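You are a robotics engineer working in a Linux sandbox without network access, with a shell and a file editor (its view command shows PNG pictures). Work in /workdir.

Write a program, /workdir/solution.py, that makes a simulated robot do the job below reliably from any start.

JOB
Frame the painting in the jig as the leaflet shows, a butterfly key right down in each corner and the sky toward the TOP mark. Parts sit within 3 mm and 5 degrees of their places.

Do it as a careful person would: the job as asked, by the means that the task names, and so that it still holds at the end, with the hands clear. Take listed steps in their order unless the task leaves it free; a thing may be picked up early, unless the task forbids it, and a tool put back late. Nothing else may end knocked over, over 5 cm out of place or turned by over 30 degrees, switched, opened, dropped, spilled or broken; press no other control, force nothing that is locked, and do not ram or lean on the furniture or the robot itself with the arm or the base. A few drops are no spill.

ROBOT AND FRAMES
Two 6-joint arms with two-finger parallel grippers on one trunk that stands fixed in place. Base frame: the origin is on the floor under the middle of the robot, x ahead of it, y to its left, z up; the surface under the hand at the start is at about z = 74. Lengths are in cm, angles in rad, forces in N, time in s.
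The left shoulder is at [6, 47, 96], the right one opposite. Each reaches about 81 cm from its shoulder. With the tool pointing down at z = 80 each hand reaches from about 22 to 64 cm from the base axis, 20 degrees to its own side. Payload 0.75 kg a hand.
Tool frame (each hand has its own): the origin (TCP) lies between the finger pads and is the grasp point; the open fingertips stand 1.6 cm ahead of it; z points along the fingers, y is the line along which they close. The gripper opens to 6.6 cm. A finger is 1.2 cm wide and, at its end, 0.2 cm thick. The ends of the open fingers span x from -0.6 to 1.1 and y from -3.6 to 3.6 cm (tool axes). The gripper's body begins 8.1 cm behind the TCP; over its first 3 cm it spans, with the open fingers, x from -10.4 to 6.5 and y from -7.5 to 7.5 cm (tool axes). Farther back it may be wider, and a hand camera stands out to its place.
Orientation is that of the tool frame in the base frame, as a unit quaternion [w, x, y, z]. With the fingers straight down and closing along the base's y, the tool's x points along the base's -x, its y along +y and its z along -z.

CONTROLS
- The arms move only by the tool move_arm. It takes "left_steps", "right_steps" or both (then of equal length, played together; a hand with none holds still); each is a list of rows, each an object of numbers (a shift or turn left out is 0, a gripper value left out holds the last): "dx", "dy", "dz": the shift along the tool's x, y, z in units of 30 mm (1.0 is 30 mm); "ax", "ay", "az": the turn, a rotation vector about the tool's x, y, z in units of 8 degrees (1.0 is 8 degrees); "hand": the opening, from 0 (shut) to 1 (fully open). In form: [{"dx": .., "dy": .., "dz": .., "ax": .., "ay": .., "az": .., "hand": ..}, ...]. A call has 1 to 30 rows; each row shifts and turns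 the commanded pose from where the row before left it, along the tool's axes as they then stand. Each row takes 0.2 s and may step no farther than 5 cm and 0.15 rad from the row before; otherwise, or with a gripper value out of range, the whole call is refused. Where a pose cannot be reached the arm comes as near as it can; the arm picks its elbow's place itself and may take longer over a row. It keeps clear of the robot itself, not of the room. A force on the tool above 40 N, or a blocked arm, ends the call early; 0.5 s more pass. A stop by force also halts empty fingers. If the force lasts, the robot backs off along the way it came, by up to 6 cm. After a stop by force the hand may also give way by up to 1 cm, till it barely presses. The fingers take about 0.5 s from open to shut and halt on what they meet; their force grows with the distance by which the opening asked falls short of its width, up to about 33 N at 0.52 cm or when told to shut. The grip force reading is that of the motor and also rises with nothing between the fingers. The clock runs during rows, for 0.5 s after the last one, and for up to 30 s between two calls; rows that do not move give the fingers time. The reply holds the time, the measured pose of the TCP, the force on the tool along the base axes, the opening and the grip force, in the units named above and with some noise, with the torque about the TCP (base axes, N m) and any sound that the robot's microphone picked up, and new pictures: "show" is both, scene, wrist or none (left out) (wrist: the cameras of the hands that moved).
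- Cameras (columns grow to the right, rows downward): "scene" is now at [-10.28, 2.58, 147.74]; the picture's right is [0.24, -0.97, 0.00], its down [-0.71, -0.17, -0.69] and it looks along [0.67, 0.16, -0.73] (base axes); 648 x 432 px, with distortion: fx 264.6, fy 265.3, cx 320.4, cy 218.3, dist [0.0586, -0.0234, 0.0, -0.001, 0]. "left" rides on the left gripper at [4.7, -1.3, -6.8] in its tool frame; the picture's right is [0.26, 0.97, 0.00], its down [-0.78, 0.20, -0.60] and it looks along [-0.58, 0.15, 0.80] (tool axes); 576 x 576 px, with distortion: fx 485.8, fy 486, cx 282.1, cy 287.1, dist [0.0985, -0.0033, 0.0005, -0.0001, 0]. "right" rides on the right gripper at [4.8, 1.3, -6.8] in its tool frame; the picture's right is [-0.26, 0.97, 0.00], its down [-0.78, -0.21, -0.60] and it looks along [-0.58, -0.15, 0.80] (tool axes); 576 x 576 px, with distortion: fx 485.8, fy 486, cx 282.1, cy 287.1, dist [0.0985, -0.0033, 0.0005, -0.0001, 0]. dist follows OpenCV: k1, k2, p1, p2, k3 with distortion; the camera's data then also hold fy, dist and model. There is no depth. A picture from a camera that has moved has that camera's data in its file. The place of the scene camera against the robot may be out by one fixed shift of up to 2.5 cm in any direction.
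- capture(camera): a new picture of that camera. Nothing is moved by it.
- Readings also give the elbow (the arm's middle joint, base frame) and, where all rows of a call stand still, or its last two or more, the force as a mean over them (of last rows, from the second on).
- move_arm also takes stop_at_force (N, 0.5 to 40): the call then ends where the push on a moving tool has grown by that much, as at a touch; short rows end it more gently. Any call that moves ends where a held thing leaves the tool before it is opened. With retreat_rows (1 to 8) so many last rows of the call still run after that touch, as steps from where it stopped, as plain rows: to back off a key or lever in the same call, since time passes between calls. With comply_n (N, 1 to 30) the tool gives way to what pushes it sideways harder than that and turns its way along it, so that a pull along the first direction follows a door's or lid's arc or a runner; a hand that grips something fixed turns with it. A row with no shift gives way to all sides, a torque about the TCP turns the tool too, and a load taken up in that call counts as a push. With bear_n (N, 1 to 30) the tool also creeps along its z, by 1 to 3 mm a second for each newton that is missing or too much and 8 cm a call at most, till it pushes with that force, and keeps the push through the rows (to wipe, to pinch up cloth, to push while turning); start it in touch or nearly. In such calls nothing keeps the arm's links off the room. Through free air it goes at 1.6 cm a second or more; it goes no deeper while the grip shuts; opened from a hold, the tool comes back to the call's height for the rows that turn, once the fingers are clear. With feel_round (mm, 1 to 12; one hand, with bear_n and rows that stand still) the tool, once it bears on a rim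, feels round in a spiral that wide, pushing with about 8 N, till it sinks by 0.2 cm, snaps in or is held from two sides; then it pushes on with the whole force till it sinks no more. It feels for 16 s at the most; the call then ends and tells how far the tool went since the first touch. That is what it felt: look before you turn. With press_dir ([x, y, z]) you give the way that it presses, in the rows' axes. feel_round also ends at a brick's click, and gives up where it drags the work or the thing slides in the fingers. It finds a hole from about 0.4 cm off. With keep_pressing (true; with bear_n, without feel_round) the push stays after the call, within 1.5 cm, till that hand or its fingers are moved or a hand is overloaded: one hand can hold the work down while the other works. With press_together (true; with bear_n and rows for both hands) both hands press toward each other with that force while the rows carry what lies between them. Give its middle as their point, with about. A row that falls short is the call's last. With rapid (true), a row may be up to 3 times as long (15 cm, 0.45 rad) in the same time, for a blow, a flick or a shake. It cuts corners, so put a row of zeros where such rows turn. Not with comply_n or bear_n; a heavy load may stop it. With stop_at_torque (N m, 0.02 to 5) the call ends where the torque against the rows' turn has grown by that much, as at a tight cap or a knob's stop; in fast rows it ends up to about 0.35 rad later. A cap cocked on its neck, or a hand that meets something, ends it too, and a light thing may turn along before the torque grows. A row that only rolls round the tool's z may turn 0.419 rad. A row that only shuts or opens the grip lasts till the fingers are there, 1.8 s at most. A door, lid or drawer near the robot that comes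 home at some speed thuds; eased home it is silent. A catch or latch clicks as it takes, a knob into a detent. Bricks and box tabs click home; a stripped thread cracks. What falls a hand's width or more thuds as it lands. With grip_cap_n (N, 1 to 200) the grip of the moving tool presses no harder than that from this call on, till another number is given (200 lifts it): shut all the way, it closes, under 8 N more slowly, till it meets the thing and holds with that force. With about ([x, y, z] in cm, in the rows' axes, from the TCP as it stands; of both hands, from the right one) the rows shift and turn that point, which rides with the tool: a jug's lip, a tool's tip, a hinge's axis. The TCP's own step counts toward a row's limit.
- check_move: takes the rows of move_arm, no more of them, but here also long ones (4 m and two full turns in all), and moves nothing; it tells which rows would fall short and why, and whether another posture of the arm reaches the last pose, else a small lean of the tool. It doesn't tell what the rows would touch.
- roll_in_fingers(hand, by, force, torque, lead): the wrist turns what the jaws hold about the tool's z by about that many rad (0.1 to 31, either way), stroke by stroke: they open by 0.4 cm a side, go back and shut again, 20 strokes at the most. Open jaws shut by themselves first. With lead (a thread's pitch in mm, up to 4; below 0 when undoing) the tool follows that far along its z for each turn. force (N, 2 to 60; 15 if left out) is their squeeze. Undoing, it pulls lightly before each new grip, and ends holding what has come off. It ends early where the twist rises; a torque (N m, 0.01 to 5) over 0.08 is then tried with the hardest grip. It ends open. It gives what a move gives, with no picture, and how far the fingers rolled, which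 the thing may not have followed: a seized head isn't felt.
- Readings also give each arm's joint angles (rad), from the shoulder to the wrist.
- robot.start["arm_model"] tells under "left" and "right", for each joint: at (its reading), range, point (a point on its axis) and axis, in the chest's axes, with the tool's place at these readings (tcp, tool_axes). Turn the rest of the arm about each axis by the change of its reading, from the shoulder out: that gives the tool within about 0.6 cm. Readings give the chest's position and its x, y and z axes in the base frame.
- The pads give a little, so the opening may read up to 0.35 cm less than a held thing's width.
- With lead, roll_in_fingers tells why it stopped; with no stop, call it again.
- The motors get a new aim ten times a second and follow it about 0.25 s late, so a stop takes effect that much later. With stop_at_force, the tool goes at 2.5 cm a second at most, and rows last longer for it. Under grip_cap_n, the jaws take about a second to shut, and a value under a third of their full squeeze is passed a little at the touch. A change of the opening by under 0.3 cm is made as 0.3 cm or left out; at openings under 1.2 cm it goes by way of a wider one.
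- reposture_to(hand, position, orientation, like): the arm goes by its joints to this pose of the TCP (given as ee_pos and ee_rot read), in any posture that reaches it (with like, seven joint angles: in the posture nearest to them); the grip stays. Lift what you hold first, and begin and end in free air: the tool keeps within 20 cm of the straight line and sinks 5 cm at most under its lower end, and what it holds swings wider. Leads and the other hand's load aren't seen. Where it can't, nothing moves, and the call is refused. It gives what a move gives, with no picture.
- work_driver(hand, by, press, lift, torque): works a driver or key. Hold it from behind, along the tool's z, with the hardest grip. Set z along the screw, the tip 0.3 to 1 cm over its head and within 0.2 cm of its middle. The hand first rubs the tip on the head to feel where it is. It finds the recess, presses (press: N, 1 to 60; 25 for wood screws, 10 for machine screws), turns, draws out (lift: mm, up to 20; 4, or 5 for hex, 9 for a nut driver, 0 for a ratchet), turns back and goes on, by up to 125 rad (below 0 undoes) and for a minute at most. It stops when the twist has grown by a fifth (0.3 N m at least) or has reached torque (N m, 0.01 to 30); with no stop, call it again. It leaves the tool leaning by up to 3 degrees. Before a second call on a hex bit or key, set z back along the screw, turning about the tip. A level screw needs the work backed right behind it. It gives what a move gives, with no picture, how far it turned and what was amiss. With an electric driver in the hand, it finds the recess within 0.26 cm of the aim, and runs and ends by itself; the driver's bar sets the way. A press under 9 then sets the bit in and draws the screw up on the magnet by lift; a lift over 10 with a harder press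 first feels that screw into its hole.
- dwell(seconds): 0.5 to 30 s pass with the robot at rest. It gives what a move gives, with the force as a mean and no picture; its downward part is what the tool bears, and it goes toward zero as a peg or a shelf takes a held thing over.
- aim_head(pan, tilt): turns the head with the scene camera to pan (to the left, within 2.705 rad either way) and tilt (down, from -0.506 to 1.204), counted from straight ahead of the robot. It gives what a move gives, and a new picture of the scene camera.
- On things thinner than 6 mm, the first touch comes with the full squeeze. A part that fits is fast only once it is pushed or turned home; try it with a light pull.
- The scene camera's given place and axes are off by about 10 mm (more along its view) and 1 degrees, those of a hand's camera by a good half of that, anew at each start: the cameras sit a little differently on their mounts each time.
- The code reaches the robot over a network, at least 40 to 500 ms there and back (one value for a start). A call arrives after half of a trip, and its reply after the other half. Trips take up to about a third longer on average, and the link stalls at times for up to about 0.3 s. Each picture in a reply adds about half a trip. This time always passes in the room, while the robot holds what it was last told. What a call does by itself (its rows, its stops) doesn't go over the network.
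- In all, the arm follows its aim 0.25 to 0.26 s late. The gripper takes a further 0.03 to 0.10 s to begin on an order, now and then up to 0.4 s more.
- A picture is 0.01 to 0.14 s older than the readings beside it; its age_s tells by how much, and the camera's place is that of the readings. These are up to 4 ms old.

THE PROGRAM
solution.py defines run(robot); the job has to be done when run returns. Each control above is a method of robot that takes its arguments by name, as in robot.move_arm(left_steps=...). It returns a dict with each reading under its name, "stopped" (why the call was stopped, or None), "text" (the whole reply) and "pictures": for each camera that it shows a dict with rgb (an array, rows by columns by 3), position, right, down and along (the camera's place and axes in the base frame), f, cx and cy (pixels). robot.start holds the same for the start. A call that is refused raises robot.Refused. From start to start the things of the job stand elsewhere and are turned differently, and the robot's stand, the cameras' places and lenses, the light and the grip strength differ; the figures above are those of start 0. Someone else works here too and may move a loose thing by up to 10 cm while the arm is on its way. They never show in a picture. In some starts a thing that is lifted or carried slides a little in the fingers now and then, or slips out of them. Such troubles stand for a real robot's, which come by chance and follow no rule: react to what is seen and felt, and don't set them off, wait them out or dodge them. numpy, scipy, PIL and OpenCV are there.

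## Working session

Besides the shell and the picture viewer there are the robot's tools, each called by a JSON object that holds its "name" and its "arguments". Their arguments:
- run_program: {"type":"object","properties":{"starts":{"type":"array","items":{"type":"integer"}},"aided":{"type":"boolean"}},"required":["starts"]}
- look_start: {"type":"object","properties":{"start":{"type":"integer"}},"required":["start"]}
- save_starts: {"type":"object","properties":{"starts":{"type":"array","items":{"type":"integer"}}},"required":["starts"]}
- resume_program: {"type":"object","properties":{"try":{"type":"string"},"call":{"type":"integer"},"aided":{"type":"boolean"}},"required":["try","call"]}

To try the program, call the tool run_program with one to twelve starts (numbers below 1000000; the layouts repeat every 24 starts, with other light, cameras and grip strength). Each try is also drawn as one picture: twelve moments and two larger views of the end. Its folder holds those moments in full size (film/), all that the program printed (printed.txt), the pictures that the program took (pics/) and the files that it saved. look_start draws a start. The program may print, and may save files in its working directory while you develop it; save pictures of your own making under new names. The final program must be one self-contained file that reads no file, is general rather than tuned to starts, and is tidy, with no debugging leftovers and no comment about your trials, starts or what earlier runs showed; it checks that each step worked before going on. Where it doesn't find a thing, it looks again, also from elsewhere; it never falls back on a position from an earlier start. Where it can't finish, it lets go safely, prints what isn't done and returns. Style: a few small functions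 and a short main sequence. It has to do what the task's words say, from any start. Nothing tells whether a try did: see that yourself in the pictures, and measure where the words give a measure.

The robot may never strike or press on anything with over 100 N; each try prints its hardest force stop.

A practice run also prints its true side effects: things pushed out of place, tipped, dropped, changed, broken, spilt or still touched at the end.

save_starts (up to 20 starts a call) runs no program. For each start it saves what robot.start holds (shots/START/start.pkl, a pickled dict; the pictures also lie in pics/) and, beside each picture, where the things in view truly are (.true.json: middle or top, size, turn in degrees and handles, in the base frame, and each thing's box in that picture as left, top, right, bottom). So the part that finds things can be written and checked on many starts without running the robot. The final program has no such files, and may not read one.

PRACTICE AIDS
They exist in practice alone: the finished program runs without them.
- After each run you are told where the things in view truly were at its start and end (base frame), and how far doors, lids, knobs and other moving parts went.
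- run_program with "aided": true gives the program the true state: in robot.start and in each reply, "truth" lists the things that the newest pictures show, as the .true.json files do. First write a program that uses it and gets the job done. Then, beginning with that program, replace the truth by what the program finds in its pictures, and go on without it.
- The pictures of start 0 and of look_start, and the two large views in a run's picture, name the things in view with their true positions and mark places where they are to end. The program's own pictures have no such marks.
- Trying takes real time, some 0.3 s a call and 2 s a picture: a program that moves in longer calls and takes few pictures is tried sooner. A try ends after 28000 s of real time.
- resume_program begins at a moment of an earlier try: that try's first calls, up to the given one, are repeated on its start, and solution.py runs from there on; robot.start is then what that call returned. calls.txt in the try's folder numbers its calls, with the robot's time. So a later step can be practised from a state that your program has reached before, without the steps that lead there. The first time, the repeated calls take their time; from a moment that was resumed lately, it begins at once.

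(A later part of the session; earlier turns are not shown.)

```bash
cd /workdir; cat src/i_plan.py src/j_search.py
```

```text
# ---------------------------------------------------------------- room for the hand

BODY = np.array([(x, y, -8.1) for x in (-2.5, 2.5) for y in (-7.5, -4, 0, 4, 7.5)]
                + [(x, y, z) for y in (-3, 0, 3) for x, z in (
                    (3.6, -4.85), (6.5, -6), (6.5, -8.5), (-6, -8.6), (-9.5, -9.6), (-10.4, -11.1))]
                + [(4.5 * np.cos(a), 4.5 * np.sin(a), z) for z in (-13, -17, -21) for a in np.arange(6) * np.pi / 3])
LIFT = np.array([0, -1, 0, 0, 1, 0]) / 55  # joint turns that raise the tool by about 1 cm


def finger_points(gap):
    tip, root = FINGER.solids[0][:4], FINGER.solids[0][4:]
    blade = np.concatenate([tip + share * (root - tip) for share in (0, 0.1, 0.2, 0.35, 0.6, 1)])
    blade = np.r_[blade, [tip.mean(0)]] + [0, gap / 2, 0]
    return np.r_[blade, blade * [1, -1, 1]]


def over(heights, tools, points):
    """For each tool pose, the least height of some points of the tool over a map."""
    placed = points @ tools[..., :3, :3].swapaxes(-1, -2) + tools[..., None, :3, 3]
    return (placed[..., 2] - lookup(heights, placed)).min(-1)


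def forearm_over(heights, arm, q, tools):
    elbow = links(arm.sign, q)[2][..., :3, 3] + arm.error[SHOULDER]
    wrist = tools[..., :3, 3] - HAND * tools[..., :3, 2]
    line = wrist[..., None, :] + np.linspace(0, 1, 9)[:, None] * (elbow - wrist)[..., None, :]
    placed = np.concatenate([line + side for side in ([3, 0, -4], [0, 3, -4], [0, -3, -4])], -2)
    return (placed[..., 2] - lookup(heights, placed)).min(-1)


def awkwardness(arm, room, tools, gap):
    """How hard each tool pose is to reach and how cramped it is; infinite where it cannot be had."""
    tight, easy, wide = room
    q = arm.rough_joints(tools)
    possible = within_limits(q, 0.07) & (q[..., 2] > 0.45) & (q[..., 4] > 0.35)
    q, tools, blades = q[possible], tools[possible], finger_points(gap)
    body = np.minimum(over(wide, tools, BODY), forearm_over(wide, arm, q, tools))
    cost = (np.maximum(0.85 - q[:, 2], 0) * 7 + np.maximum(0.7 - q[:, 4], 0) * 5 + np.maximum(np.abs(q[:, 5]) - 2.8, 0) * 4
            + np.maximum(2 - body, 0) + 1.5 * (over(easy, tools, blades) < 0.05))
    costs = np.full(possible.shape, np.inf)
    costs[possible] = np.where((body > 0.3) & (over(tight, tools, blades) > 0.05), cost, np.inf)
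    return costs


def park_pose(arm):
    return inverse(arm.sign, shift(26, 50 * arm.sign, 102) @ pointing(0, 0))


def travel(bench, arm, q, gap=None):
    """Go to joint readings, lifted as far as things on the way ask for, with the other arm parked."""
    for other in bench.arms:
        if other is not arm and np.abs(other.q - park_pose(other)).max() > 0.1:
            route(bench, other, park_pose(other))
    route(bench, arm, q, gap)


def route(bench, arm, q, gap=None):
    tight, _, wide = bench.room()
    points = np.r_[BODY, finger_points(arm.gap), finger_points(arm.gap if gap is None else gap)]
    if arm.held:
        points = np.r_[points, carry(arm.grip, arm.held.shape.points[::8])]

    def risk(stops):
        if not within_limits(stops[1:3]).all():
            return np.inf
        path = np.concatenate([np.linspace(a, b, n) for a, b, n in zip(stops, stops[1:], (4, 40, 4))])
        tools = arm.rough_tools(path)
        near = np.minimum(over(wide, tools, points), forearm_over(wide, arm, path, tools))
        return (np.clip(1.5 - near[4:-4], 0, 4).sum() + 10 * np.clip(-over(tight, tools, points), 0, 2).sum()
                + 0.03 * (norm(stops[1] - stops[0]) + norm(stops[3] - stops[2])) / norm(LIFT))

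    lifts = (0, 2, 4, 7, 11, 16, 24)
    stops = min((np.array([arm.q, arm.q + up * LIFT, q + down * LIFT, q]) for up in lifts for down in lifts), key=risk)
    arm.follow([stops[i] for i in (1, 2, 3) if (stops[i] != stops[i - 1]).any()], 3.0 if arm.held else 4.2, gap)


def vantage(bench, point, distance, arms, unlike=None):
    """An arm and joint readings from which its camera has a good view of a point."""
    headings, tilts = (v.ravel() for v in np.meshgrid(np.arange(0, 360, 20) * DEG, np.array([-30, -20, -10, 0, 10]) * DEG))
    room, choices = bench.room(), []
    for arm in arms:
        tools = shift(*point) @ pointing(headings, tilts) @ shift(*-carry(arm.mount @ turn(0, 7 * DEG), [0, 0, distance]))
        q = np.nan_to_num(arm.rough_joints(tools))
        costs = awkwardness(arm, room, tools, OPEN) + (tilts / DEG + 30) / 25 + 0.3 * np.abs(q - arm.q).sum(1)
        costs += 0.3 * np.clip(8 - over(cv2.dilate(room[2], disc(4 / CELL)), tools, np.r_[BODY, finger_points(OPEN)]), 0, 10)
        if unlike is not None:
            costs += 4 * np.maximum(1 - np.abs(q - unlike).max(1) / 1.3, 0)
        choices.append((costs.min(), arm, q[costs.argmin()]))
    cost, arm, q = min(choices, key=lambda choice: choice[0])
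    if not np.isfinite(cost):
        raise Trouble("no hand gets a view of that spot")
    return arm, q


# ---------------------------------------------------------------- grips and routes

# The tool's pose in the part's frame, the width gripped, the opening on the way in, and what speaks against it.
Grip = namedtuple("Grip", "tool width opening cost")
SIGHT = np.array([-0.29, 0, 0.96])  # coming in along this axis of the tool, the camera keeps its target in view


def grips_across(heading, y, offsets, low, width, opening, cost=0.0):
    """Grips that close across a heading, the lower corner of the fingertips at a height."""
    grips = []
    for x, flip, tilt in itertools.product(offsets, (0, np.pi), (-40, -35, -30, -24, -18, -10, 0, 10, 20, 28, 35)):
        lean = tilt * DEG
        tool = (planar(x, y, low + 0.5 * abs(np.sin(lean)), heading + flip) @ shift(0.3 * np.tan(lean))
                @ pointing(0, lean) @ shift(*-TIP))
        grips.append(Grip(tool, width, opening, cost + (tilt / 32) ** 2 + max(tilt + 10, 0) / 14 + abs(x) / 4))
    return grips


GRIPS = {RAILS.name: grips_across(0, RAIL_FACE / 2, (-4.6, -1.4, 0, 1.4, 4.6), 1.0, RAIL_FACE, 4.1),
         KEYS.name: grips_across(0, 0, (0,), 0.85, 1.0, 2.4) + grips_across(np.pi / 2, 0, (0,), 0.85, 2.17, 3.3, 0.5),
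         BARNS.name: grips_across(0, 0, (-3, -1.5, 0, 1.5, 3), 1.1, 5.85, OPEN),
         SPRUCES.name: grips_across(0, 0, (-1.5, 0, 1.5), 1.48, 5.85, OPEN)}


def backed_off(tools, rise):
    """Tool poses drawn back along the line of sight until they are higher by `rise`."""
    way = tools[..., :3, :3] @ SIGHT
    moved = tools.copy()
    moved[..., :3, 3] += way * rise / way[..., 2:]
    return moved


def picking_costs(arm, room, pose, grips):
    costs = np.zeros(len(grips))
    for opening in {grip.opening for grip in grips}:
        some = np.array([grip.opening == opening for grip in grips])
        tools = pose @ np.array([grip.tool for grip in grips])[some]
        lows = [tools, backed_off(tools, 1), backed_off(tools, 2), shift(z=3) @ tools]
        costs[some] = np.maximum(awkwardness(arm, room, np.array(lows), opening).max(0),
                                 awkwardness(arm, room, np.array([backed_off(tools, r) for r in (3.2, 6.5)]), OPEN).max(0))
    return costs


def putting_costs(arm, room, pose, way, grips):
    costs = np.zeros(len(grips))
    stops = np.array([pose @ shift(*offset) for offset in (np.add(way[0], (0, 0, 3.3)), *way)])
    for width in {grip.width for grip in grips}:
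        some = np.array([grip.width == width for grip in grips])
        tools = stops[:, None] @ np.array([grip.tool for grip in grips])[some]
        costs[some] = awkwardness(arm, room, tools, width + 0.6).max(0)
    return costs


def variants(place):
    """Ways to put a part down at its place, each with what speaks against it.

    A key goes in either way round. The top rail may lie askew, with one tip near its corner, to be pushed home.
    """
    ways = [(0, place)]
    if place.kind is KEYS:
        ways.append((0, place._replace(pose=place.pose @ turn(2, np.pi))))
    if place is TOP or place is BOTTOM:
        for end, angle in itertools.product((1, -1), (12, 17, 22, 27, 32)):
            askew = shift(end * (HALF - 0.3), 0.35) @ turn(2, -end * angle * DEG) @ shift(-end * HALF)
            ways.append((1.5 + angle / 12, place._replace(pose=place.pose @ askew, way=SET_DOWN)))
    return ways


def stopovers(bench, part, room):
    """Free spots on the table where a part can be put down and gripped anew, in random order."""
    spots = np.array([planar(x, y, TABLE, yaw * DEG) for x in np.arange(27, 66, 2.0)
                      for y in np.arange(-36, 37, 2.0) for yaw in range(0, 360, 15)])
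    corners = np.concatenate(part.shape.solids)
    outline = np.r_[part.shape.points[::10], corners] * [1, 1, 0]
    off_table = cv2.dilate(np.where(bench.extent, 0, 99).astype(np.float32), disc(2 / CELL))
    free = np.maximum(cv2.dilate(room[1], disc(0.75 / CELL)), off_table)
    spots = spots[over(free, spots, outline[::4]) > -0.1]
    spots = spots[over(free, spots, outline) > -0.1]
    return [Place("table", part.kind, pose, SET_DOWN, ()) for pose in inv(bench.jig.pose) @ RANDOM.permutation(spots)[:600]]


SET_DOWN = [(0, 0, 1.0), (0, 0, 0)]
DETOUR = 3.0  # what speaks against putting a part down on the way


def legs(bench, part, place, detours):
    """Possible next legs of a part's way, straight home or by way of the table, as (cost, part, arm, grip, place)."""
    grips, room = GRIPS[part.kind.name], bench.room(without=part)
    own = np.array([grip.cost for grip in grips])
    picks, puts = [own + picking_costs(arm, room, part.pose, grips) for arm in bench.arms], []
    for arm, pick_costs in zip(bench.arms, picks):
        ways = [(extra + putting_costs(arm, room, bench.goal(way), way.way, grips), way) for extra, way in variants(place)]
        puts.append(own + np.min([costs for costs, _ in ways], axis=0))
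        for costs, way in ways:
            yield (pick_costs + costs).min(), part, arm, grips[(pick_costs + costs).argmin()], way
    for stop in stopovers(bench, part, room)[:detours * np.isfinite(np.min(picks))]:
        pose = bench.goal(stop)
        second = min((costs + picking_costs(arm, room, pose, grips)).min() for arm, costs in zip(bench.arms, puts))
        for arm, pick_costs in zip(bench.arms, picks):
            first = pick_costs + putting_costs(arm, room, pose, stop.way, grips)
            yield first.min() + min(second, 99) + DETOUR, part, arm, grips[first.argmin()], stop


def plan(bench, parts, place):
    """The part, arm, grip and place of the best next leg."""
    for detours, good_enough in ((0, 7), (250, np.inf)):
        cost, *leg = min((leg for part in parts for leg in legs(bench, part, place, detours)), key=lambda leg: leg[0])
        if cost < good_enough:
            return leg
    raise Trouble(f"no hand can get at the {place.kind.name}")


def set_aside(bench, arm):
    """The nearest free spot on the table where an arm can put down what it holds."""
    room, grip = bench.room(), Grip(inv(arm.grip), arm.gap, OPEN, 0)
    stops = stopovers(bench, arm.held, room)[:600]
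    return min(stops, key=lambda stop: putting_costs(arm, room, bench.goal(stop), stop.way, [grip])[0]
               + 0.05 * apart(bench.goal(stop), arm.tool()))


# ---------------------------------------------------------------- searching

KINDS = (BARNS, SPRUCES, RAILS, KEYS)
LIKELY = {BARNS.name: 0.45, SPRUCES.name: 0.42, RAILS.name: 0.55, KEYS.name: 0.45}  # least score of a hint
TURNS = {RAILS.name: (np.eye(4), shift(y=3.8) @ turn(2, np.pi)), KEYS.name: turn(2, np.arange(6) * 30 * DEG)}


def round_about(point, reach):
    return point[0] - reach, point[0] + reach, point[1] - reach, point[1] + reach


def quartered(count):
    """The jig given some quarter turns about the middle of its plate."""
    return shift(0.9) @ turn(2, count * np.pi / 2) @ shift(-0.9)


def find_jig(picture, area, extent):
    """The jig's pose as a picture shows it, or None."""
    guess = spot(picture, JIGS, area, extent, floor=TABLE + PLATE, most=1)[0][1]
    tries = []
    for pose in (guess @ quartered(count) for count in range(4)):
        modes = np.r_[wobble(pose, [0.8, 0.8, 0], [0, 0, 3 * DEG]), wobble(picture.pose, 1.0, 1.2 * DEG)]
        fit = align([(picture, [Body(JIG, pose)], [])], modes)
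        tries.append((fit.score + 0.04 * pose[0, 0], fit, pose))
    _, fit, pose = max(tries, key=lambda t: t[0])
    return fit.motion @ pose if matches(fit, 0.3) else None


def head_picture(bench):
    for arm in bench.arms:
        route(bench, arm, park_pose(arm))
    picture = Picture(bench.robot.aim_head(pan=0.0, tilt=0.85)["pictures"]["scene"])
    picture.pose = bench.head_fix @ picture.pose
    return picture


def survey(bench, picture):
    """Note from the head's picture where parts seem to lie and what else stands about."""
    bench.loose = [part for part in bench.loose if part.doubt <= SEEN]
    bench.extent = area = table_extent(picture)
    for kind in KINDS:
        if kind is KEYS:
            bench.obstacles = obstacle_heights(picture, bench.extent, bench.bodies())
            area = area & (bench.obstacles < TABLE + 0.5)
        for _ in range(bench.missing(kind) + 2 * (kind is KEYS and bench.missing(kind) > 0)):
            score, pose = spot(picture, kind, WORKTOP, area, bench.bodies(), most=1)[0]
            if score > LIKELY[kind.name]:
                bench.loose.append(Part(kind, pose, GLIMPSED))


def meet_jig(bench, arm):
    """Let an arm learn from two or more views of the jig where it stands toward it."""
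    views, last = 0, None
    for _ in range(6):
        last = vantage(bench, bench.jig.pose[:3, 3], 36 - 8 * (views > 0), [arm], last)[1]
        travel(bench, arm, last, OPEN)
        picture = arm.look()
        picture.blank(fingers(arm.tool(), arm.gap))
        if not views:
            seen = find_jig(picture, round_about(bench.jig.pose[:2, 3], 12), bench.extent | True)
            if seen is None:
                continue
            count = round(wrap(yaw_of(seen) - yaw_of(bench.jig.pose)) / (np.pi / 2))
            bench.jig = Body(JIG, bench.jig.pose @ quartered(count))
            arm.learn(picture, align_from(picture, bench.jig, seen))
        check_hand(bench, arm, picture)
        views += picture.anchored
        if views == 2:
            return
    raise Trouble(f"the {arm.side} hand does not make out the jig")


def align_from(picture, body, seen):
    """The fit of a body that is known to show at about some other pose."""
    fit = align([(picture, [Body(body.shape, seen)], [])], wobble(seen, 0.2, 0.5 * DEG))
    return fit._replace(motion=fit.motion @ seen @ inv(body.pose), weight=fit.weight / 100)


def get_bearings(bench):
    for arm in bench.arms:
        arm.regain()
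        arm.find_mount()
    for _ in range(3):
        picture = head_picture(bench)
        seen = find_jig(picture, WORKTOP, table_extent(picture))
        if seen is not None:
            break
    else:
        raise Trouble("the jig is not to be seen")
    bench.jig = Body(JIG, flattened(seen, TABLE + PLATE))
    bench.head_fix = bench.jig.pose @ inv(seen)
    picture.pose = bench.head_fix @ picture.pose
    survey(bench, picture)
    for arm in bench.arms:
        meet_jig(bench, arm)


def inspect(bench, point, distance=25):
    """Look at a spot with a hand, and note afresh all parts that lie in full view."""
    try:
        arm, q = vantage(bench, (*point[:2], TABLE), distance, bench.arms)
    except Trouble:
        return
    travel(bench, arm, q, OPEN)
    picture = observe(bench, arm)

    def in_view(part):
        return in_sight(picture, part, 12) > 0.8

    bench.loose = [part for part in bench.loose if not in_view(part)
                   or part.doubt <= SEEN and check_part(bench, arm, picture, part)]
    for kind in KINDS:
        known = [body for body in bench.bodies() if getattr(body, "doubt", 0) <= SEEN]
        for score, pose in spot(picture, kind, round_about(point, 0.7 * distance), bench.extent, known, most=4):
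            part = Part(kind, pose, 1.0)
            if score > 0.8 * LIKELY[kind.name] and in_view(part) and not any(overlap(part, b) for b in known):
                hints = [b for b in bench.loose if b.doubt > SEEN and (overlap(part, b) or overlap(b, part))]
                bench.loose = [b for b in bench.loose if b not in hints]
                found = check_part(bench, arm, picture, part, TURNS.get(kind.name, [np.eye(4)]))
                bench.loose += [part] if found else hints
                known += [part] * found


def overlap(part, body):
    """Whether the middle of a part lies over another body."""
    middle = carry(inv(body.pose) @ part.pose, part.shape.points.mean(0))
    return body.shape.gap(middle * [1, 1, 0]) < 0.5


def find(bench, kind):
    """The loose parts of a kind: by the hints at hand, else by a new survey, else by looking everywhere."""
    def seen():
        return [part for part in bench.loose if part.kind is kind and part.doubt <= SEEN]

    sweep = sorted(itertools.product((35, 51, 67), range(-36, 37, 18)), key=lambda p: norm(p - bench.lost_at))
    for search in ["hints", "survey", *sweep]:
        if search == "survey":
            survey(bench, head_picture(bench))
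        elif search != "hints":
            inspect(bench, search, 30)
        for hint in [part for part in bench.loose if part.kind is kind and part.doubt > SEEN]:
            if hint in bench.loose and bench.missing(kind) > 0:
                bench.loose.remove(hint)
                inspect(bench, carry(hint.pose, hint.shape.points.mean(0)), 20 if kind is KEYS else 27)
        if seen():
            return [part for part in seen() if bench.on_jig(part)] or seen()
    raise Trouble(f"no {kind.name} is to be found")
```

```bash
cd /workdir; cat src/k_skills.py src/z_main.py; cat dev/x_debug.py dev/build.py dev/lg.sh dev/ed.py dev/show.py
```

```text
# ---------------------------------------------------------------- picking and putting

def rise(arm, height=3.0):
    arm.slide(shift(z=height) @ arm.tool())


def pick(bench, arm, part, grip):
    """Take a part, looking twice on the way down, and lift it."""
    way = (part.pose @ grip.tool)[:3, :3] @ SIGHT
    glide = Glide(arm, lambda: part.pose @ grip.tool, way)
    clear = part.shape.points[:, 2].max() + 0.4 - carry(grip.tool, finger_points(0))[:, 2].min()
    far, near, hover = np.array([6.5, 3.2, clear]) / -way[2]
    travel(bench, arm, arm.joints(glide.pose(far)), OPEN)
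    for stop, gap in ((near, OPEN), (hover, grip.opening)):
        picture, before = observe(bench, arm), part.pose
        if not check_part(bench, arm, picture, part):
            bench.lose(part)
            raise Trouble(f"the {part.kind.name} is not where it was")
        if apart(before, part.pose) > 2 or abs(wrap(yaw_of(before) - yaw_of(part.pose))) > 15 * DEG:
            raise Trouble(f"the {part.kind.name} has moved")
        glide.to(stop, gap)
    for attempt in range(5):
        if glide.miss(hover)[0] < 0.12 + 0.02 * attempt:
            break
        glide.to(hover)
    glide.on(hover)
    arm.fingers_to(0)
    if not -0.45 < arm.gap - grip.width < 0.35:
        arm.fingers_to(grip.opening)
        rise(arm)
        raise Trouble(f"the grip on the {part.kind.name} failed")
    bench.loose.remove(part)
    arm.held = part
    arm.grip = arm.taken = inv(arm.tool()) @ part.pose
    rise(arm)


def line_up(bench, arm, glide, hover, slack):
    """Bring the held part to the start of its last stretch, until a picture shows it right there."""
    corners = np.concatenate(arm.held.shape.solids)
    for attempt in range(12):
        glide.to(hover)
        if glide.miss(hover, carry(arm.grip, corners))[0] < 1.5 * slack + 0.01 * attempt:
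            observe(bench, arm)
        beside, above = glide.miss(hover, carry(arm.grip, corners))
        if beside < slack + 0.01 * attempt and -0.15 < above < 0.3:
            return
    raise Trouble(f"the {arm.held.kind.name} cannot be lined up")


def put(bench, arm, place):
    """Bring the held part in along its way, watching both it and its place, and let go once it is down."""
    first, last = np.array(place.way)
    observe(bench, arm)
    glide = Glide(arm, lambda: bench.goal(place) @ shift(*last) @ inv(arm.grip),
                  bench.goal(place)[:3, :3] @ (last - first))
    hover, tight = norm(last - first), place.kind is KEYS and place.way is not SET_DOWN
    slack = 0.5 if place.way is SET_DOWN else 0.13 if place.kind is RAILS else 0.07
    travel(bench, arm, arm.joints(glide.pose(hover + 3.3)))
    observe(bench, arm)
    glide.to(hover + 1.2)
    observe(bench, arm)
    for attempt in range(6):
        line_up(bench, arm, glide, hover, slack)
        glide.on(hover, 0.15 * (last[2] == 0), 15 * tight)
        if tight and attempt % 2 and glide.miss(0)[1] > 0.25:
            arm.feel_down()
        if glide.miss(0)[1] < 0.25:
            return let_go(bench, arm)
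    raise Trouble(f"the {place.kind.name} does not go in")


def let_go(bench, arm):
    """Open the fingers a little and draw them up."""
    part, = in_hand(arm)
    arm.fingers_to(min(arm.gap + 1.1, OPEN))
    arm.held = None
    if not bench.on_jig(part):
        part.pose = flattened(part.pose, TABLE)
    bench.loose.append(part)
    rise(arm)


# ---------------------------------------------------------------- pushing and pressing

def prods(steepness):
    """Orientations of the shut fingers, with the tip at the origin, and what speaks against each."""
    heading, lean, roll = (v.ravel() * DEG for v in np.meshgrid(
        np.arange(0, 360, 15), (0, 8, 16, 24, 30, 36, 42), np.arange(0, 360, 90)))
    tools = pointing(heading, lean) @ turn(2, roll)
    view = np.arccos(-(tools[:, :3, :3] @ [-0.6, 0, 0.8])[:, 2])
    tools = tools @ shift(*-TIP)
    tools[:, 2, 3] -= over(np.zeros((1, 1)), tools, finger_points(0))
    return tools, steepness * (lean / (30 * DEG)) ** 2 + view / (40 * DEG)


def best_prod(bench, part, spots, tools, costs):
    """The arm and orientation that suit best to bring the fingertips to all of some spots."""
    room, choices = bench.room(without=part), []
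    poses = np.array([shift(*point) @ tools for point in spots])
    for arm in bench.arms:
        total = costs + awkwardness(arm, room, poses, 0).max(0)
        total += 0.15 * np.nan_to_num(np.abs(arm.rough_joints(poses[0]) - arm.q).sum(1))
        choices.append((total.min(), arm, tools[total.argmin()]))
    cost, arm, tool = min(choices, key=lambda choice: choice[0])
    if not np.isfinite(cost):
        raise Trouble(f"no hand can get at the {part.kind.name} to push it")
    return arm, tool


def press(bench, part, top, force):
    """Press a point of a part straight down with the shut fingertips. Tells the arm and how low they got."""
    arm, tool = best_prod(bench, part, [top + (0, 0, 4), top + (0, 0, 0.1)], *prods(2))
    corners = carry(tool, finger_points(0))
    lowest = corners[corners[:, 2] < 0.08].mean(0)
    glide = Glide(arm, lambda: shift(*top - lowest) @ tool, np.array([0, 0, -1.0]))
    travel(bench, arm, arm.joints(glide.pose(4)), 0)
    observe(bench, arm)
    glide.to(1.8)
    for attempt in range(5):
        glide.to(0.5)
        if glide.miss(0.5)[0] < 0.15 + 0.02 * attempt:
            break
    glide.on(0.5, 0.2)
    height = arm.bear(carry(inv(tool), lowest), force)
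    rise(arm)
    return arm, height


def push_rail(bench, rail, place):
    """Slide a rail toward its place with the shut fingertips: on its inner face, or endwise on a mitre."""
    goal = bench.goal(place)
    tips = carry(inv(goal) @ rail.pose, [(-HALF, 0, 0), (HALF, 0, 0)])
    if tips[:, 1].max() > 0.15:
        end = 1 if tips[1, 1] > tips[0, 1] else -1
        face, normal = np.array([1.3 * end, RAIL_FACE, 1.0]), np.array([0, 1, 0])
    else:
        end = np.sign(tips[:, 0].sum())
        face, normal = np.array([6.65 * end, 2.4, 1.0]), np.array([end, 1, 0]) / np.sqrt(2)
    pivot = np.array([-end * HALF, 0, 0])

    def stages():
        """The rail's poses as it swings home about the tip that is nearer to its place."""
        swing = np.r_[carry(goal, pivot) - carry(rail.pose, pivot), 0, 0, wrap(yaw_of(goal) - yaw_of(rail.pose))]
        return [screw(swing * share, carry(rail.pose, pivot)) @ rail.pose for share in np.linspace(0, 1, 5)]

    def touching(pose, tool, clear=0.0):
        blade, outward = carry(tool, finger_points(0)), pose[:3, :3] @ normal
        low = blade[blade[:, 2] < 0.7]
        contact = low[(low @ outward).argmin()] * [1, 1, 0]
        return shift(*carry(pose, face) - contact + clear * outward) @ tool

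    tools, costs = prods(0.5)
    spots = [carry(stages()[0], face + normal) + (0, 0, 3), *(carry(pose, face + 0.3 * normal) for pose in stages()[::2])]
    arm, tool = best_prod(bench, rail, spots, tools, costs + 3 * np.abs(tools[:, 2, 0]))
    travel(bench, arm, arm.joints(shift(z=3) @ touching(rail.pose, tool, 0.5)), 0)
    observe(bench, arm)
    arm.slide(touching(rail.pose, tool, 0.5))
    for pose in stages()[1:]:
        arm.slide(touching(pose, tool), 0.4)
    if normal[0] == 0:
        arm.slide(touching(goal, tool, -0.2), 0.4)
    arm.slide(touching(goal, tool, 0.3))
    rise(arm)
    return arm


def locate(bench, arm, part, doubt, rise):
    """Measure how a part lies in the jig: from where the hand is, else from farther off."""
    for distance in (None, 16, 24):
        if distance:
            arm, q = vantage(bench, carry(part.pose, part.shape.points.mean(0)), distance, bench.arms, arm.q)
            travel(bench, arm, q, OPEN)
        elif arm.gap < OPEN - 0.3:
            arm.fingers_to(OPEN)
        if check_in_jig(bench, observe(bench, arm), part, doubt, rise):
            return
    bench.lose(part)
    raise Trouble(f"the {part.kind.name} is not where it was put")


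def misfit(bench, part, place):
    """How far a part's worst corner is beside its place, and how far above it."""
    corners = np.concatenate(part.shape.solids)
    off = carry(part.pose, corners) - carry(bench.goal(place), corners)
    return norm(off[:, :2], axis=1).max(), off[:, 2].max()


def seat_key(bench, arm, key, place):
    """Press a key until the fingertips feel its top as low as it can be, and see that it is there."""
    for force in (18, 26, 33):
        top = carry(bench.goal(place), (0, 0, KEY_HEIGHT))
        arm, height = press(bench, key, top + (0, 0, 0.2), force)
        key.pose = shift(z=max(height - top[2], 0)) @ bench.goal(place)
        if abs(height - top[2]) < 0.17:
            break
    locate(bench, arm, key, 0.08, 0.04)
    return -0.35 < height - top[2] < 0.2 and misfit(bench, key, place)[0] < 0.3


def seat_flat(bench, arm, part, place):
    """Push or press a rail or a panel until it is seen to lie flat in its place."""
    pressed, doubt = 0, 0.2
    for _ in range(6):
        locate(bench, arm, part, doubt, 0.3)
        beside, above = misfit(bench, part, place)
        if above < (0.3 if part.kind is RAILS else 0.17):
            part.pose = flattened(part.pose, bench.goal(place)[2, 3])
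            if beside < 0.24 or place.name not in (TOP.name, BOTTOM.name):
                return beside < 0.26
            arm, doubt = push_rail(bench, part, place), 0.5
            part.pose = bench.goal(place)
        elif beside < 0.45 and pressed < 2:
            pressed += 1
            top = np.array([0, 1.5 * (part.kind is RAILS), part.shape.points[:, 2].max()])
            arm, _ = press(bench, part, carry(part.pose, top), 8 + 6 * pressed)
        else:
            break
    return False


# ---------------------------------------------------------------- the job

def recover(bench):
    """After trouble, leave both hands empty and clear of things."""
    for arm in bench.arms:
        if arm.held and arm.gap < 0.5:
            bench.lose(*in_hand(arm))
            arm.held = None
        elif arm.held:
            put(bench, arm, set_aside(bench, arm))


def fill(bench, place):
    """Get a part to one place and see that it sits right, trying anew after any trouble."""
    for _ in range(12):
        try:
            recover(bench)
            part, arm, grip, way = plan(bench, find(bench, place.kind), place)
            pick(bench, arm, part, grip)
            put(bench, arm, way)
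            if way.name != place.name:
                continue
            if not (seat_key if part.kind is KEYS else seat_flat)(bench, arm, part, place):
                raise Trouble("it does not sit right")
            bench.loose.remove(part)
            bench.fitted[place.name] = part
            return
        except Trouble as trouble:
            print(f"{place.name}: {trouble}")
    raise Trouble(f"the {place.name} could not be fitted")


def run(robot):
    bench = Bench(robot)
    try:
        get_bearings(bench)
        for place in PLACES:
            fill(bench, place)
    except Trouble as trouble:
        print("Stopped:", trouble)
    for arm in bench.arms:
        route(bench, arm, park_pose(arm))
# ---- debugging hooks (never part of the final program)
import pickle, time, traceback, sys, os
np.set_printoptions(precision=2, suppress=True, linewidth=200)
_LOG = open('log.txt', 'w'); _N = {'call': 0, 'pic': 0, 'depth': 0}; _ST = {}; _FITS = []; _PICS = []
def dbg(*a):
    print('  ' * _N['depth'] + '[%d]' % _N['call'], *a, file=_LOG, flush=True)
def _pl(P): return '(%.2f %.2f %.2f y%.1f t%.1f)' % (*P[:3, 3], yaw_of(P) / DEG, np.arccos(np.clip(abs(P[2, 2]), 0, 1)) / DEG)
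class _Robot:
    def __init__(s, r): s._r = r; s.start = r.start; s.Refused = r.Refused
    def __getattr__(s, n):
        f = getattr(s._r, n)
        def g(**k):
            _N['call'] += 1; r = f(**k); _ST['reply'] = r if 'clock' in r else _ST.get('reply', {})
            if r.get('stopped') or 'short by' in r['text']: dbg('STOP', r.get('stopped'), r['text'][:300].replace('\n', '|'))
            elif 'sound' in r['text'] or 'heard' in r['text']: dbg('SOUND', [l for l in r['text'].split('\n') if 'sound' in l or 'heard' in l])
            if r.get('pictures'): _N['pic'] = _N['call']; _PICS.append(_N['call']); _ST['truth'] = r.get('truth')
            return r
        return g
_QUIET = []
def _wrap(name, before=None, after=None, owner=None):
    f = getattr(owner, name) if owner else globals()[name]
    def g(*a, **k):
        if before: dbg(name, before(*a, **k))
        _N['depth'] += 1
        try: r = f(*a, **k)
        except Trouble as e: dbg('TROUBLE', e); raise
        finally: _N['depth'] -= 1
        if after:
            t = after(r, *a, **k)
            if t is not None: dbg('=' + name, t)
        return r
    setattr(owner, name, g) if owner else globals().__setitem__(name, g)
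def _shape_name(s): return {id(RAIL): 'R', id(KEY): 'K', id(PANEL): 'P', id(JIG): 'J', id(FINGER): 'F'}[id(s)]
def _after_align(fit, jobs, modes):
    pic, bodies, screens = jobs[0]; c = bodies[0].pose
    d = between(c, fit.motion @ c)
    _FITS.append((_N['pic'], pic.pose.copy(), _ST.get('gap'), [(_shape_name(b.shape), b.pose.copy()) for b in bodies],
                  [(_shape_name(b.shape), b.pose.copy()) for b in screens], modes, tuple(fit), np.packbits(pic.clear)))
    return '%s pic%d s%.2f n%d d%s r%s' % (''.join(_shape_name(b.shape) for b in bodies), _N['pic'], fit.score, fit.count, d[:3], (d[3:] / DEG).round(1))
_wrap('align', None, _after_align)
_wrap('spot', None, lambda r, pic, kind, *a, **k: kind.name + ' ' + ' '.join('%.2f@%.0f,%.0f,%.0f' % (s, *P[:2, 3], yaw_of(P) / DEG) for s, P in r))
_wrap('bear', lambda arm, p, f: '%s %s' % (f, carry(arm.tool(), p)), lambda r, arm, p, f: '%.2f %s' % (r, carry(arm.tool(), p)), Arm); _wrap('feel_down', lambda arm: '', None, Arm)
def _gl(g, short):
    t, P = g.arm.tool(), g.pose(short)
    return '%s %.1f off %s %s F%s' % (g.arm.side[0], short, carry(t, TIP) - carry(P, TIP), (between(P, t)[3:] / DEG).round(1), np.round(_ST['reply'].get(g.arm.side + '_contact_force', 0)))
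_wrap('to', None, lambda r, g, short, *a: _gl(g, short), Glide); _wrap('on', lambda g, short, *a: _gl(g, short), lambda r, g, short, *a: _gl(g, 0), Glide)
_wrap('fingers_to', None, lambda r, arm, g: '%.2f -> %.2f' % (g, arm.gap), Arm)
_wrap('route', None, lambda r, b, arm, q, *a: '%s q%s miss %s' % (arm.side[0], q, (1000 * (q - arm.q)).round()))
_wrap('inspect', lambda b, p, *a: np.array(p), lambda r, b, *a: ' '.join('%s%s%s' % (p.kind.name[0], '?' * (p.doubt > SEEN), p.pose[:2, 3].round(1)) for p in b.loose))
_wrap('survey', None, lambda r, b, *a: _pl(b.jig.pose) + ' '.join('%s%s%s' % (p.kind.name[0], '?' * (p.doubt > SEEN), p.pose[:2, 3].round(1)) for p in b.loose))
_wrap('meet_jig', lambda b, arm: arm.side, lambda r, b, arm: '%s %s' % (arm.error[ZERO] / DEG, arm.error[SHOULDER]))
_wrap('pick', lambda b, arm, part, g: '%s %s %s tilt %.0f x %.1f w %.1f' % (arm.side, part.kind.name, _pl(part.pose), -np.arcsin(g.tool[2, 0]) / DEG, carry(g.tool, TIP)[0], g.width))
_wrap('put', lambda b, arm, pl: '%s %s' % (pl.name, _pl(b.goal(pl))))
_wrap('let_go', lambda b, arm: _pl(in_hand(arm)[0].pose))
_wrap('press', lambda b, p, s, f: '%s %s' % (f, s)); _wrap('push_rail', lambda b, p, pl: _pl(p.pose))
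_wrap('misfit', None, lambda r, b, p, pl: '%s %s off %s' % (np.array(r), _pl(p.pose), _pl(inv(b.goal(pl)) @ p.pose)))
def _so(r, picture, body, others):
    colours = against_table(picture); w = colours[..., 0] - colours[..., 2]
    inside = picture.silhouette([body]) & picture.clear; around = picture.silhouette([body], 12) & ~picture.silhouette([body], 5) & picture.clear & ~picture.silhouette(others, 3)
    return '%s in %.2f (%.2f) out %.2f' % (r, (w[inside] > .14).mean(), np.median(w[inside]), (w[around] > .14).mean())
_wrap('stands_out', None, _so)
def _lu(r, bench, arm, *a):
    tr = [(t['centre'], t['yaw'], t['tilt']) for t in (_ST.get('truth') or []) if norm(np.array(t['centre']) - carry(arm.tool(), TIP)) < 6 and t['name'][-3:] == arm.held.kind.name[-3:]]
    return '%s truth %s' % (_pl(in_hand(arm)[0].pose), tr)
_wrap('line_up', None, _lu)
_wrap('check_part', None, lambda r, b, arm, pic, p, *a: '%s %s' % (r, _pl(p.pose)))
def _dump(bench, tag):
    arms = [{k: v for k, v in vars(a).items() if k not in ('robot', 'held')} for a in bench.arms]
    part = lambda p: (p.kind.name, {k: v for k, v in vars(p).items() if k not in ('kind', 'shape')})
    st = dict(arms=arms, jig=bench.jig.pose, extent=np.packbits(bench.extent), obstacles=np.round((bench.obstacles - TABLE) * 5).astype(np.uint8),
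              head_fix=bench.head_fix, loose=[part(p) for p in bench.loose], fitted={k: part(p) for k, p in bench.fitted.items()}, call=_N['call'], tag=tag)
    import zlib; open('state_%d.pkz' % _N['call'], 'wb').write(zlib.compress(pickle.dumps(st)))
def _restore(bench, st):
    def part(name, d):
        p = Part({k.name: k for k in KINDS}[name], d['pose'], d['doubt']); vars(p).update(d); return p
    for a, d in zip(bench.arms, st['arms']): vars(a).update(d)
    bench.jig = Body(JIG, st['jig']); bench.extent = np.unpackbits(st['extent']).reshape(GRID.shape[:2]) > 0
    bench.obstacles = (st['obstacles'] / 5 + TABLE).astype(np.float32); bench.head_fix = st['head_fix']
    bench.loose = [part(*p) for p in st['loose']]; bench.fitted = {k: part(*p) for k, p in st['fitted'].items()}
    _N['call'] += st['call']
_fill = fill
def fill(bench, place):
    if place.name in bench.fitted: return
    if STOP_BEFORE and place.name.startswith(STOP_BEFORE): _dump(bench, place.name); dbg('#### STOP before', place.name); raise Trouble('debug stop')
    _dump(bench, place.name); dbg('#### fill', place.name, 't=%.0f real=%.0f' % (_ST.get('reply', {}).get('clock', 0), time.time() - _ST['t0']))
    _fill(bench, place)
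_Bench, _bearings, _run = Bench, get_bearings, run
def get_bearings(bench):
    if RESUME is None: return _bearings(bench)
    import base64, zlib; _restore(bench, pickle.loads(zlib.decompress(base64.b64decode(RESUME))))
def run(robot):
    _ST['t0'] = time.time(); r = _Robot(robot)
    try: _run(r)
    except Exception: traceback.print_exc(file=sys.stdout); traceback.print_exc(file=_LOG)
    dbg('#### end t=%.0f real=%.0f' % (_ST.get('reply', {}).get('clock', 0), time.time() - _ST['t0']))
    import zlib; open('fits.pkz', 'wb').write(zlib.compress(pickle.dumps((_FITS, _PICS))))
"""build.py [final] [stop=NAME] [resume=STATEFILE] [extra.py]: concatenates src modules (and the debug hooks) into solution.py"""
import glob,sys,os,base64
os.chdir('/workdir')
opt=dict((a.split('=',1)+[1])[:2] for a in sys.argv[1:])
s=''.join(open(f).read() for f in sorted(glob.glob('src/[a-z]_*.py'))).rstrip()+'\n'
if 'final' not in opt:
    blob=base64.b64encode(open(opt['resume'],'rb').read()) if 'resume' in opt else None
    s+='\n\nSTOP_BEFORE = %r\nRESUME = %r\n'%(opt.get('stop'),blob)+open('dev/x_debug.py').read()
    s+=''.join(open(f).read() for f in opt if f.endswith('.py'))
open('solution.py','w').write(s); compile(s,'solution.py','exec')
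#!/bin/bash
# lg.sh RUN [from-call] [to-call] : compact log
f=$(ls -d /workdir/runs/$1* | head -1)/log.txt
awk -v a=${2:-0} -v b=${3:-99999} '{ if (match($0,/\[[0-9]+\]/)) n=substr($0,RSTART+1,RLENGTH-2)+0; if (n>=a && n<=b) print }' $f | cut -c1-${W:-150}
import os; os.chdir('/workdir')
def sub(path, old, new, count=1):
    s=open(path).read(); assert old in s, (path, old[:70]); open(path,'w').write(s.replace(old,new,count))
def span(path, a, b, new):
    s=open(path).read(); i=s.index(a); j=s.index(b,i+1) if b else len(s); open(path,'w').write(s[:i]+new+s[j:])
A,B,C,D,E_,F,G,H,I,J,K,Z=['src/'+f for f in sorted(os.listdir('src')) if f.endswith('.py')][:12]
X='dev/x_debug.py'
"""show.py RUN call [call...] [o=0] [c=halfsize] [s=scale] [cols=n] [w=which shape letter]: montage of pictures with the last fits drawn"""
import sys; sys.path.insert(0,'/workdir/dev')
from lib import *
import zlib
from PIL import Image
SH=dict(R=RAIL,K=KEY,P=PANEL,J=JIG,F=FINGER)
def load(name):
    run=sorted(glob.glob('/workdir/runs/'+name+'*'))[0]
    F,P=pickle.loads(zlib.decompress(open(run+'/fits.pkz','rb').read()))
    pics=sorted(glob.glob(run+'/pics/*.png'),key=lambda f:int(os.path.basename(f).split('_')[0]))[-len(P):]
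    return F,dict(zip(P,pics))
def picture(f):
    d=json.load(open(f[:-4]+'.json')); d['rgb']=np.array(Image.open(f).convert('RGB')); return Picture(d)
def bodies(l): return [Body(SH[n],p) for n,p in l]
if __name__=='__main__':
    opt=dict(a.split('=') for a in sys.argv[2:] if '=' in a); calls=[int(a) for a in sys.argv[2:] if '=' not in a]
    F,files=load(sys.argv[1]); ims=[]; s=float(opt.get('s',1))
    for c in calls:
        pic=picture(files[c]); fits=[f for f in F if f[0]==c]
        im=cv2.resize((255*(pic.rgb[...,::-1]/255.)**.75).astype(np.uint8),None,fx=s,fy=s,interpolation=cv2.INTER_CUBIC); mid=pic.size/2
        best={}
        for f in fits:
            key=(''.join(n for n,_ in f[3]),tuple((f[3][0][1][:2,3]/3).round()))
            if key not in best or f[6][1]>best[key][6][1]: best[key]=f
        for (names,_),f in best.items():
            pic.pose=f[1]; col={'J':(0,255,0),'R':(255,255,0),'K':(0,0,255),'P':(255,0,255),'F':(0,255,255)}[names[0]]
            if names[0]==opt.get('w'): mid=pic.project(carry(f[6][0]@f[3][0][1],SH[names[0]].points.mean(0)))
            if opt.get('o','1')!='0' and (opt.get('o','1')=='1' or names[0] in opt['o']): overlay(pic,bodies(f[3]),f[6][0],bodies(f[4]),s=s,im=im,col=col)
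        if 'c' in opt:
            h=int(opt['c']); u,v=np.clip(mid,h,pic.size-h); im=im[int((v-h)*s):int((v+h)*s),int((u-h)*s):int((u+h)*s)]
        ims.append(im)
    montage(ims,int(opt.get('cols',min(3,len(ims)))),'/workdir/dev/m.png',1.0,calls)
```

```bash
cd /workdir; W=170 dev/lg.sh 024 484 533; cat runs/024_start12/calls.txt | sed -n '614,618p;739,743p' | cut -c1-600
```

```text
[484] put top left key (49.08 14.90 75.80 y-45.6 t0.0)
  [485] =align K pic485 s0.00 n0 d[0. 0. 0.] r[0. 0. 0.]
  [485] =align K pic485 s0.00 n0 d[0. 0. 0.] r[0. 0. 0.]
  [485] =align K pic485 s0.00 n0 d[0. 0. 0.] r[0. 0. 0.]
  [485] =align JRRRRK pic485 s0.58 n17 d[-0.01  0.06 -0.03] r[ 0.1  0.  -0. ]
  [486] =route l q[ 0.65  0.9   0.91  0.01  1.48 -0.16] miss [ 1.  1. -0.  2.  3.  2.]
  [487] =align K pic487 s0.00 n0 d[0. 0. 0.] r[0. 0. 0.]
  [487] =align K pic487 s0.00 n0 d[0. 0. 0.] r[0. 0. 0.]
  [487] =align K pic487 s0.00 n0 d[0. 0. 0.] r[0. 0. 0.]
  [487] =align JRRRRK pic487 s0.68 n186 d[ 0.03  0.06 -0.14] r[-0.1 -0.1 -0.1]
  [488] =to l 2.1 off [ 0.13  0.18 -0.08] [0.1 0.  0.2] F[-0. -1.  2.]
  [489] =align K pic489 s0.00 n0 d[0. 0. 0.] r[0. 0. 0.]
  [489] =align K pic489 s0.00 n0 d[0. 0. 0.] r[0. 0. 0.]
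  [489] =align K pic489 s0.00 n0 d[0. 0. 0.] r[0. 0. 0.]
  [489] =align JRRRRK pic489 s0.55 n161 d[-0.02  0.03 -0.03] r[0.3 0.  0. ]
    [490] =to l 0.9 off [-0.1   0.04 -0.14] [ 0.1 -0.   0.1] F[ 1. -1.  2.]
    [492] =to l 0.9 off [ 0.    0.09 -0.12] [ 0.2  0.1 -0.2] F[ 2. -1.  1.]
    [493] =align K pic493 s0.00 n0 d[0. 0. 0.] r[0. 0. 0.]
    [493] =align K pic493 s0.00 n0 d[0. 0. 0.] r[0. 0. 0.]
    [493] =align K pic493 s0.00 n0 d[0. 0. 0.] r[0. 0. 0.]
    [493] =align JRRRRK pic493 s0.63 n145 d[-0.    0.01 -0.16] r[ 0.1 -0.1  0. ]
    [495] =to l 0.9 off [ 0.08 -0.06  0.26] [-0.  -0.2 -0. ] F[ 0. -1.  1.]
    [496] =align K pic496 s0.00 n0 d[0. 0. 0.] r[0. 0. 0.]
    [496] =align K pic496 s0.00 n0 d[0. 0. 0.] r[0. 0. 0.]
    [496] =align K pic496 s0.00 n0 d[0. 0. 0.] r[0. 0. 0.]
    [496] =align JRRRRK pic496 s0.64 n147 d[ 0.02  0.03 -0.12] r[ 0.1 -0.1 -0. ]
    [498] =to l 0.9 off [-0.07  0.01 -0.2 ] [0.  0.1 0.2] F[ 2. -2.  2.]
    [499] =align K pic499 s0.00 n0 d[0. 0. 0.] r[0. 0. 0.]
    [499] =align K pic499 s0.00 n0 d[0. 0. 0.] r[0. 0. 0.]
    [499] =align K pic499 s0.00 n0 d[0. 0. 0.] r[0. 0. 0.]
    [499] =align JRRRRK pic499 s0.61 n150 d[-0.02 -0.01 -0.11] r[ 0.1 -0.1  0.1]
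  [499] =line_up (49.05 14.89 77.03 y-45.5 t0.4) truth [([48.0, 15.4, 77.8], -45.0, 1)]
  [499] on l 0.9 off [-0.03 -0.   -0.14] [0.  0.  0.1] F[ 2. -2.  2.]
  [500] =on l 0.0 off [ 0.01 -0.04  0.51] [ 0.  -0.1 -0. ] F[ 3. -2.  9.]
    [502] =to l 0.9 off [ 0.11 -0.05  0.1 ] [-0.2  0.2 -0. ] F[1. 0. 1.]
    [504] =to l 0.9 off [-0.02 -0.    0.02] [-0.1 -0.  -0. ] F[ 1. -0.  2.]
    [505] =align K pic505 s0.00 n0 d[0. 0. 0.] r[0. 0. 0.]
    [505] =align K pic505 s0.00 n0 d[0. 0. 0.] r[0. 0. 0.]
    [505] =align K pic505 s0.00 n0 d[0. 0. 0.] r[0. 0. 0.]
    [505] =align JRRRRK pic505 s0.62 n150 d[-0.04  0.03 -0.15] r[ 0.1 -0.   0. ]
  [505] =line_up (49.11 14.86 77.30 y-45.5 t0.4) truth [([48.0, 15.4, 78.2], -45.0, 5)]
  [505] on l 0.9 off [ 0.03 -0.03  0.13] [-0.2 -0.1  0.1] F[ 1. -0.  2.]
  [506] =on l 0.0 off [ 0.02 -0.05  0.49] [ 0.1 -0.4 -0. ] F[ 1.  1. 11.]
  [506] feel_down 
    [510] =to l 0.9 off [ 0.03  0.02 -0.  ] [ 0.2 -0.  -0. ] F[ 0. -1.  2.]
    [511] =align K pic511 s0.00 n0 d[0. 0. 0.] r[0. 0. 0.]
    [511] =align K pic511 s0.00 n0 d[0. 0. 0.] r[0. 0. 0.]
    [511] =align K pic511 s0.00 n0 d[0. 0. 0.] r[0. 0. 0.]
    [511] =align JRRRRK pic511 s0.50 n151 d[ 0.08  0.05 -0.18] r[-0.1 -0.2 -0.1]
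  [511] =line_up (49.09 14.86 77.31 y-45.5 t0.4) truth [([48.1, 15.4, 78.2], -45.0, 7)]
  [511] on l 0.9 off [ 0.01 -0.04  0.14] [0.2 0.  0.1] F[ 0. -1.  2.]
  [512] =on l 0.0 off [-0.02 -0.07  0.51] [ 0.2 -0.1 -0. ] F[-1.  2. 10.]
    [514] =to l 0.9 off [ 0.05 -0.04  0.02] [-0.1  0.1  0. ] F[1. 0. 1.]
    [515] =align K pic515 s0.00 n0 d[0. 0. 0.] r[0. 0. 0.]
    [515] =align K pic515 s0.00 n0 d[0. 0. 0.] r[0. 0. 0.]
    [515] =align K pic515 s0.00 n0 d[0. 0. 0.] r[0. 0. 0.]
    [515] =align JRRRRK pic515 s0.52 n150 d[ 0.02 -0.   -0.04] r[-0.  -0.   0.1]
    [517] =to l 0.9 off [ 0.04 -0.04 -0.03] [ 0.   0.  -0.1] F[ 0. -1.  2.]
    [518] =align K pic518 s0.00 n0 d[0. 0. 0.] r[0. 0. 0.]
    [518] =align K pic518 s0.00 n0 d[0. 0. 0.] r[0. 0. 0.]
    [518] =align K pic518 s0.00 n0 d[0. 0. 0.] r[0. 0. 0.]
    [518] =align JRRRRK pic518 s0.50 n150 d[ 0.02  0.06 -0.14] r[-0.1 -0.1 -0.1]
    [520] =to l 0.9 off [ 0.01  0.02 -0.13] [ 0.2 -0.2 -0.3] F[ 1. -0.  2.]
    [521] =align K pic521 s0.00 n0 d[0. 0. 0.] r[0. 0. 0.]
    [521] =align K pic521 s0.00 n0 d[0. 0. 0.] r[0. 0. 0.]
    [521] =align K pic521 s0.00 n0 d[0. 0. 0.] r[0. 0. 0.]
    [521] =align JRRRRK pic521 s0.49 n148 d[ 0.02  0.02 -0.08] r[-0.1 -0.1 -0. ]
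  [521] =line_up (49.11 14.93 77.07 y-45.8 t0.2) truth [([48.1, 15.5, 78.0], -46.0, 8)]
  [521] on l 0.9 off [ 0.03  0.03 -0.1 ] [ 0.2 -0.1 -0.2] F[ 1. -0.  2.]
  [522] =on l 0.0 off [-0.23  0.11 -0.18] [ 0.4  0.1 -0.1] F[ 2. -2.  7.]
  [522] let_go (48.85 15.01 76.12 y-45.8 t0.4)
    [523] =fingers_to 2.06 -> 2.04
[524] press 18 [49.08 14.9  77.6 ]
  [525] =route l q[ 0.65  0.85  1.01  0.01  1.4  -0.15] miss [-1. -2. -1.  1.  2.  1.]
  [526] =align JRRRRK pic526 s0.56 n195 d[-0.23  0.04 -0.04] r[ 0.1  0.4 -0.1]
  [527] =to l 1.8 off [ 0.06  0.11 -0.13] [ 0.4 -0.1  0.1] F[ 2. -1.  1.]
  [528] =to l 0.5 off [ 0.01  0.12 -0.13] [0.1 0.2 0.1] F[ 0. -1.  1.]
  [528] on l 0.5 off [ 0.01  0.12 -0.13] [0.1 0.2 0.1] F[ 0. -1.  1.]
  [529] =on l 0.0 off [ 0.04  0.04 -0.12] [-0.1  0.3  0.1] F[0. 0. 1.]
  [529] bear 18 [49.12 14.94 77.48]
  [531] =bear 77.33 [49.07 14.97 77.4 ]
[533] =fingers_to 6.60 -> 6.58
614 1050.7 s move_arm
615 1050.8 s capture
616 1054.0 s move_arm
617 1054.8 s reposture_to
618 1055.7 s capture
739 1288.2 s capture
740 1290.6 s move_arm
741 1291.4 s move_arm
742 1293.6 s move_arm
743 1293.7 s capture
```

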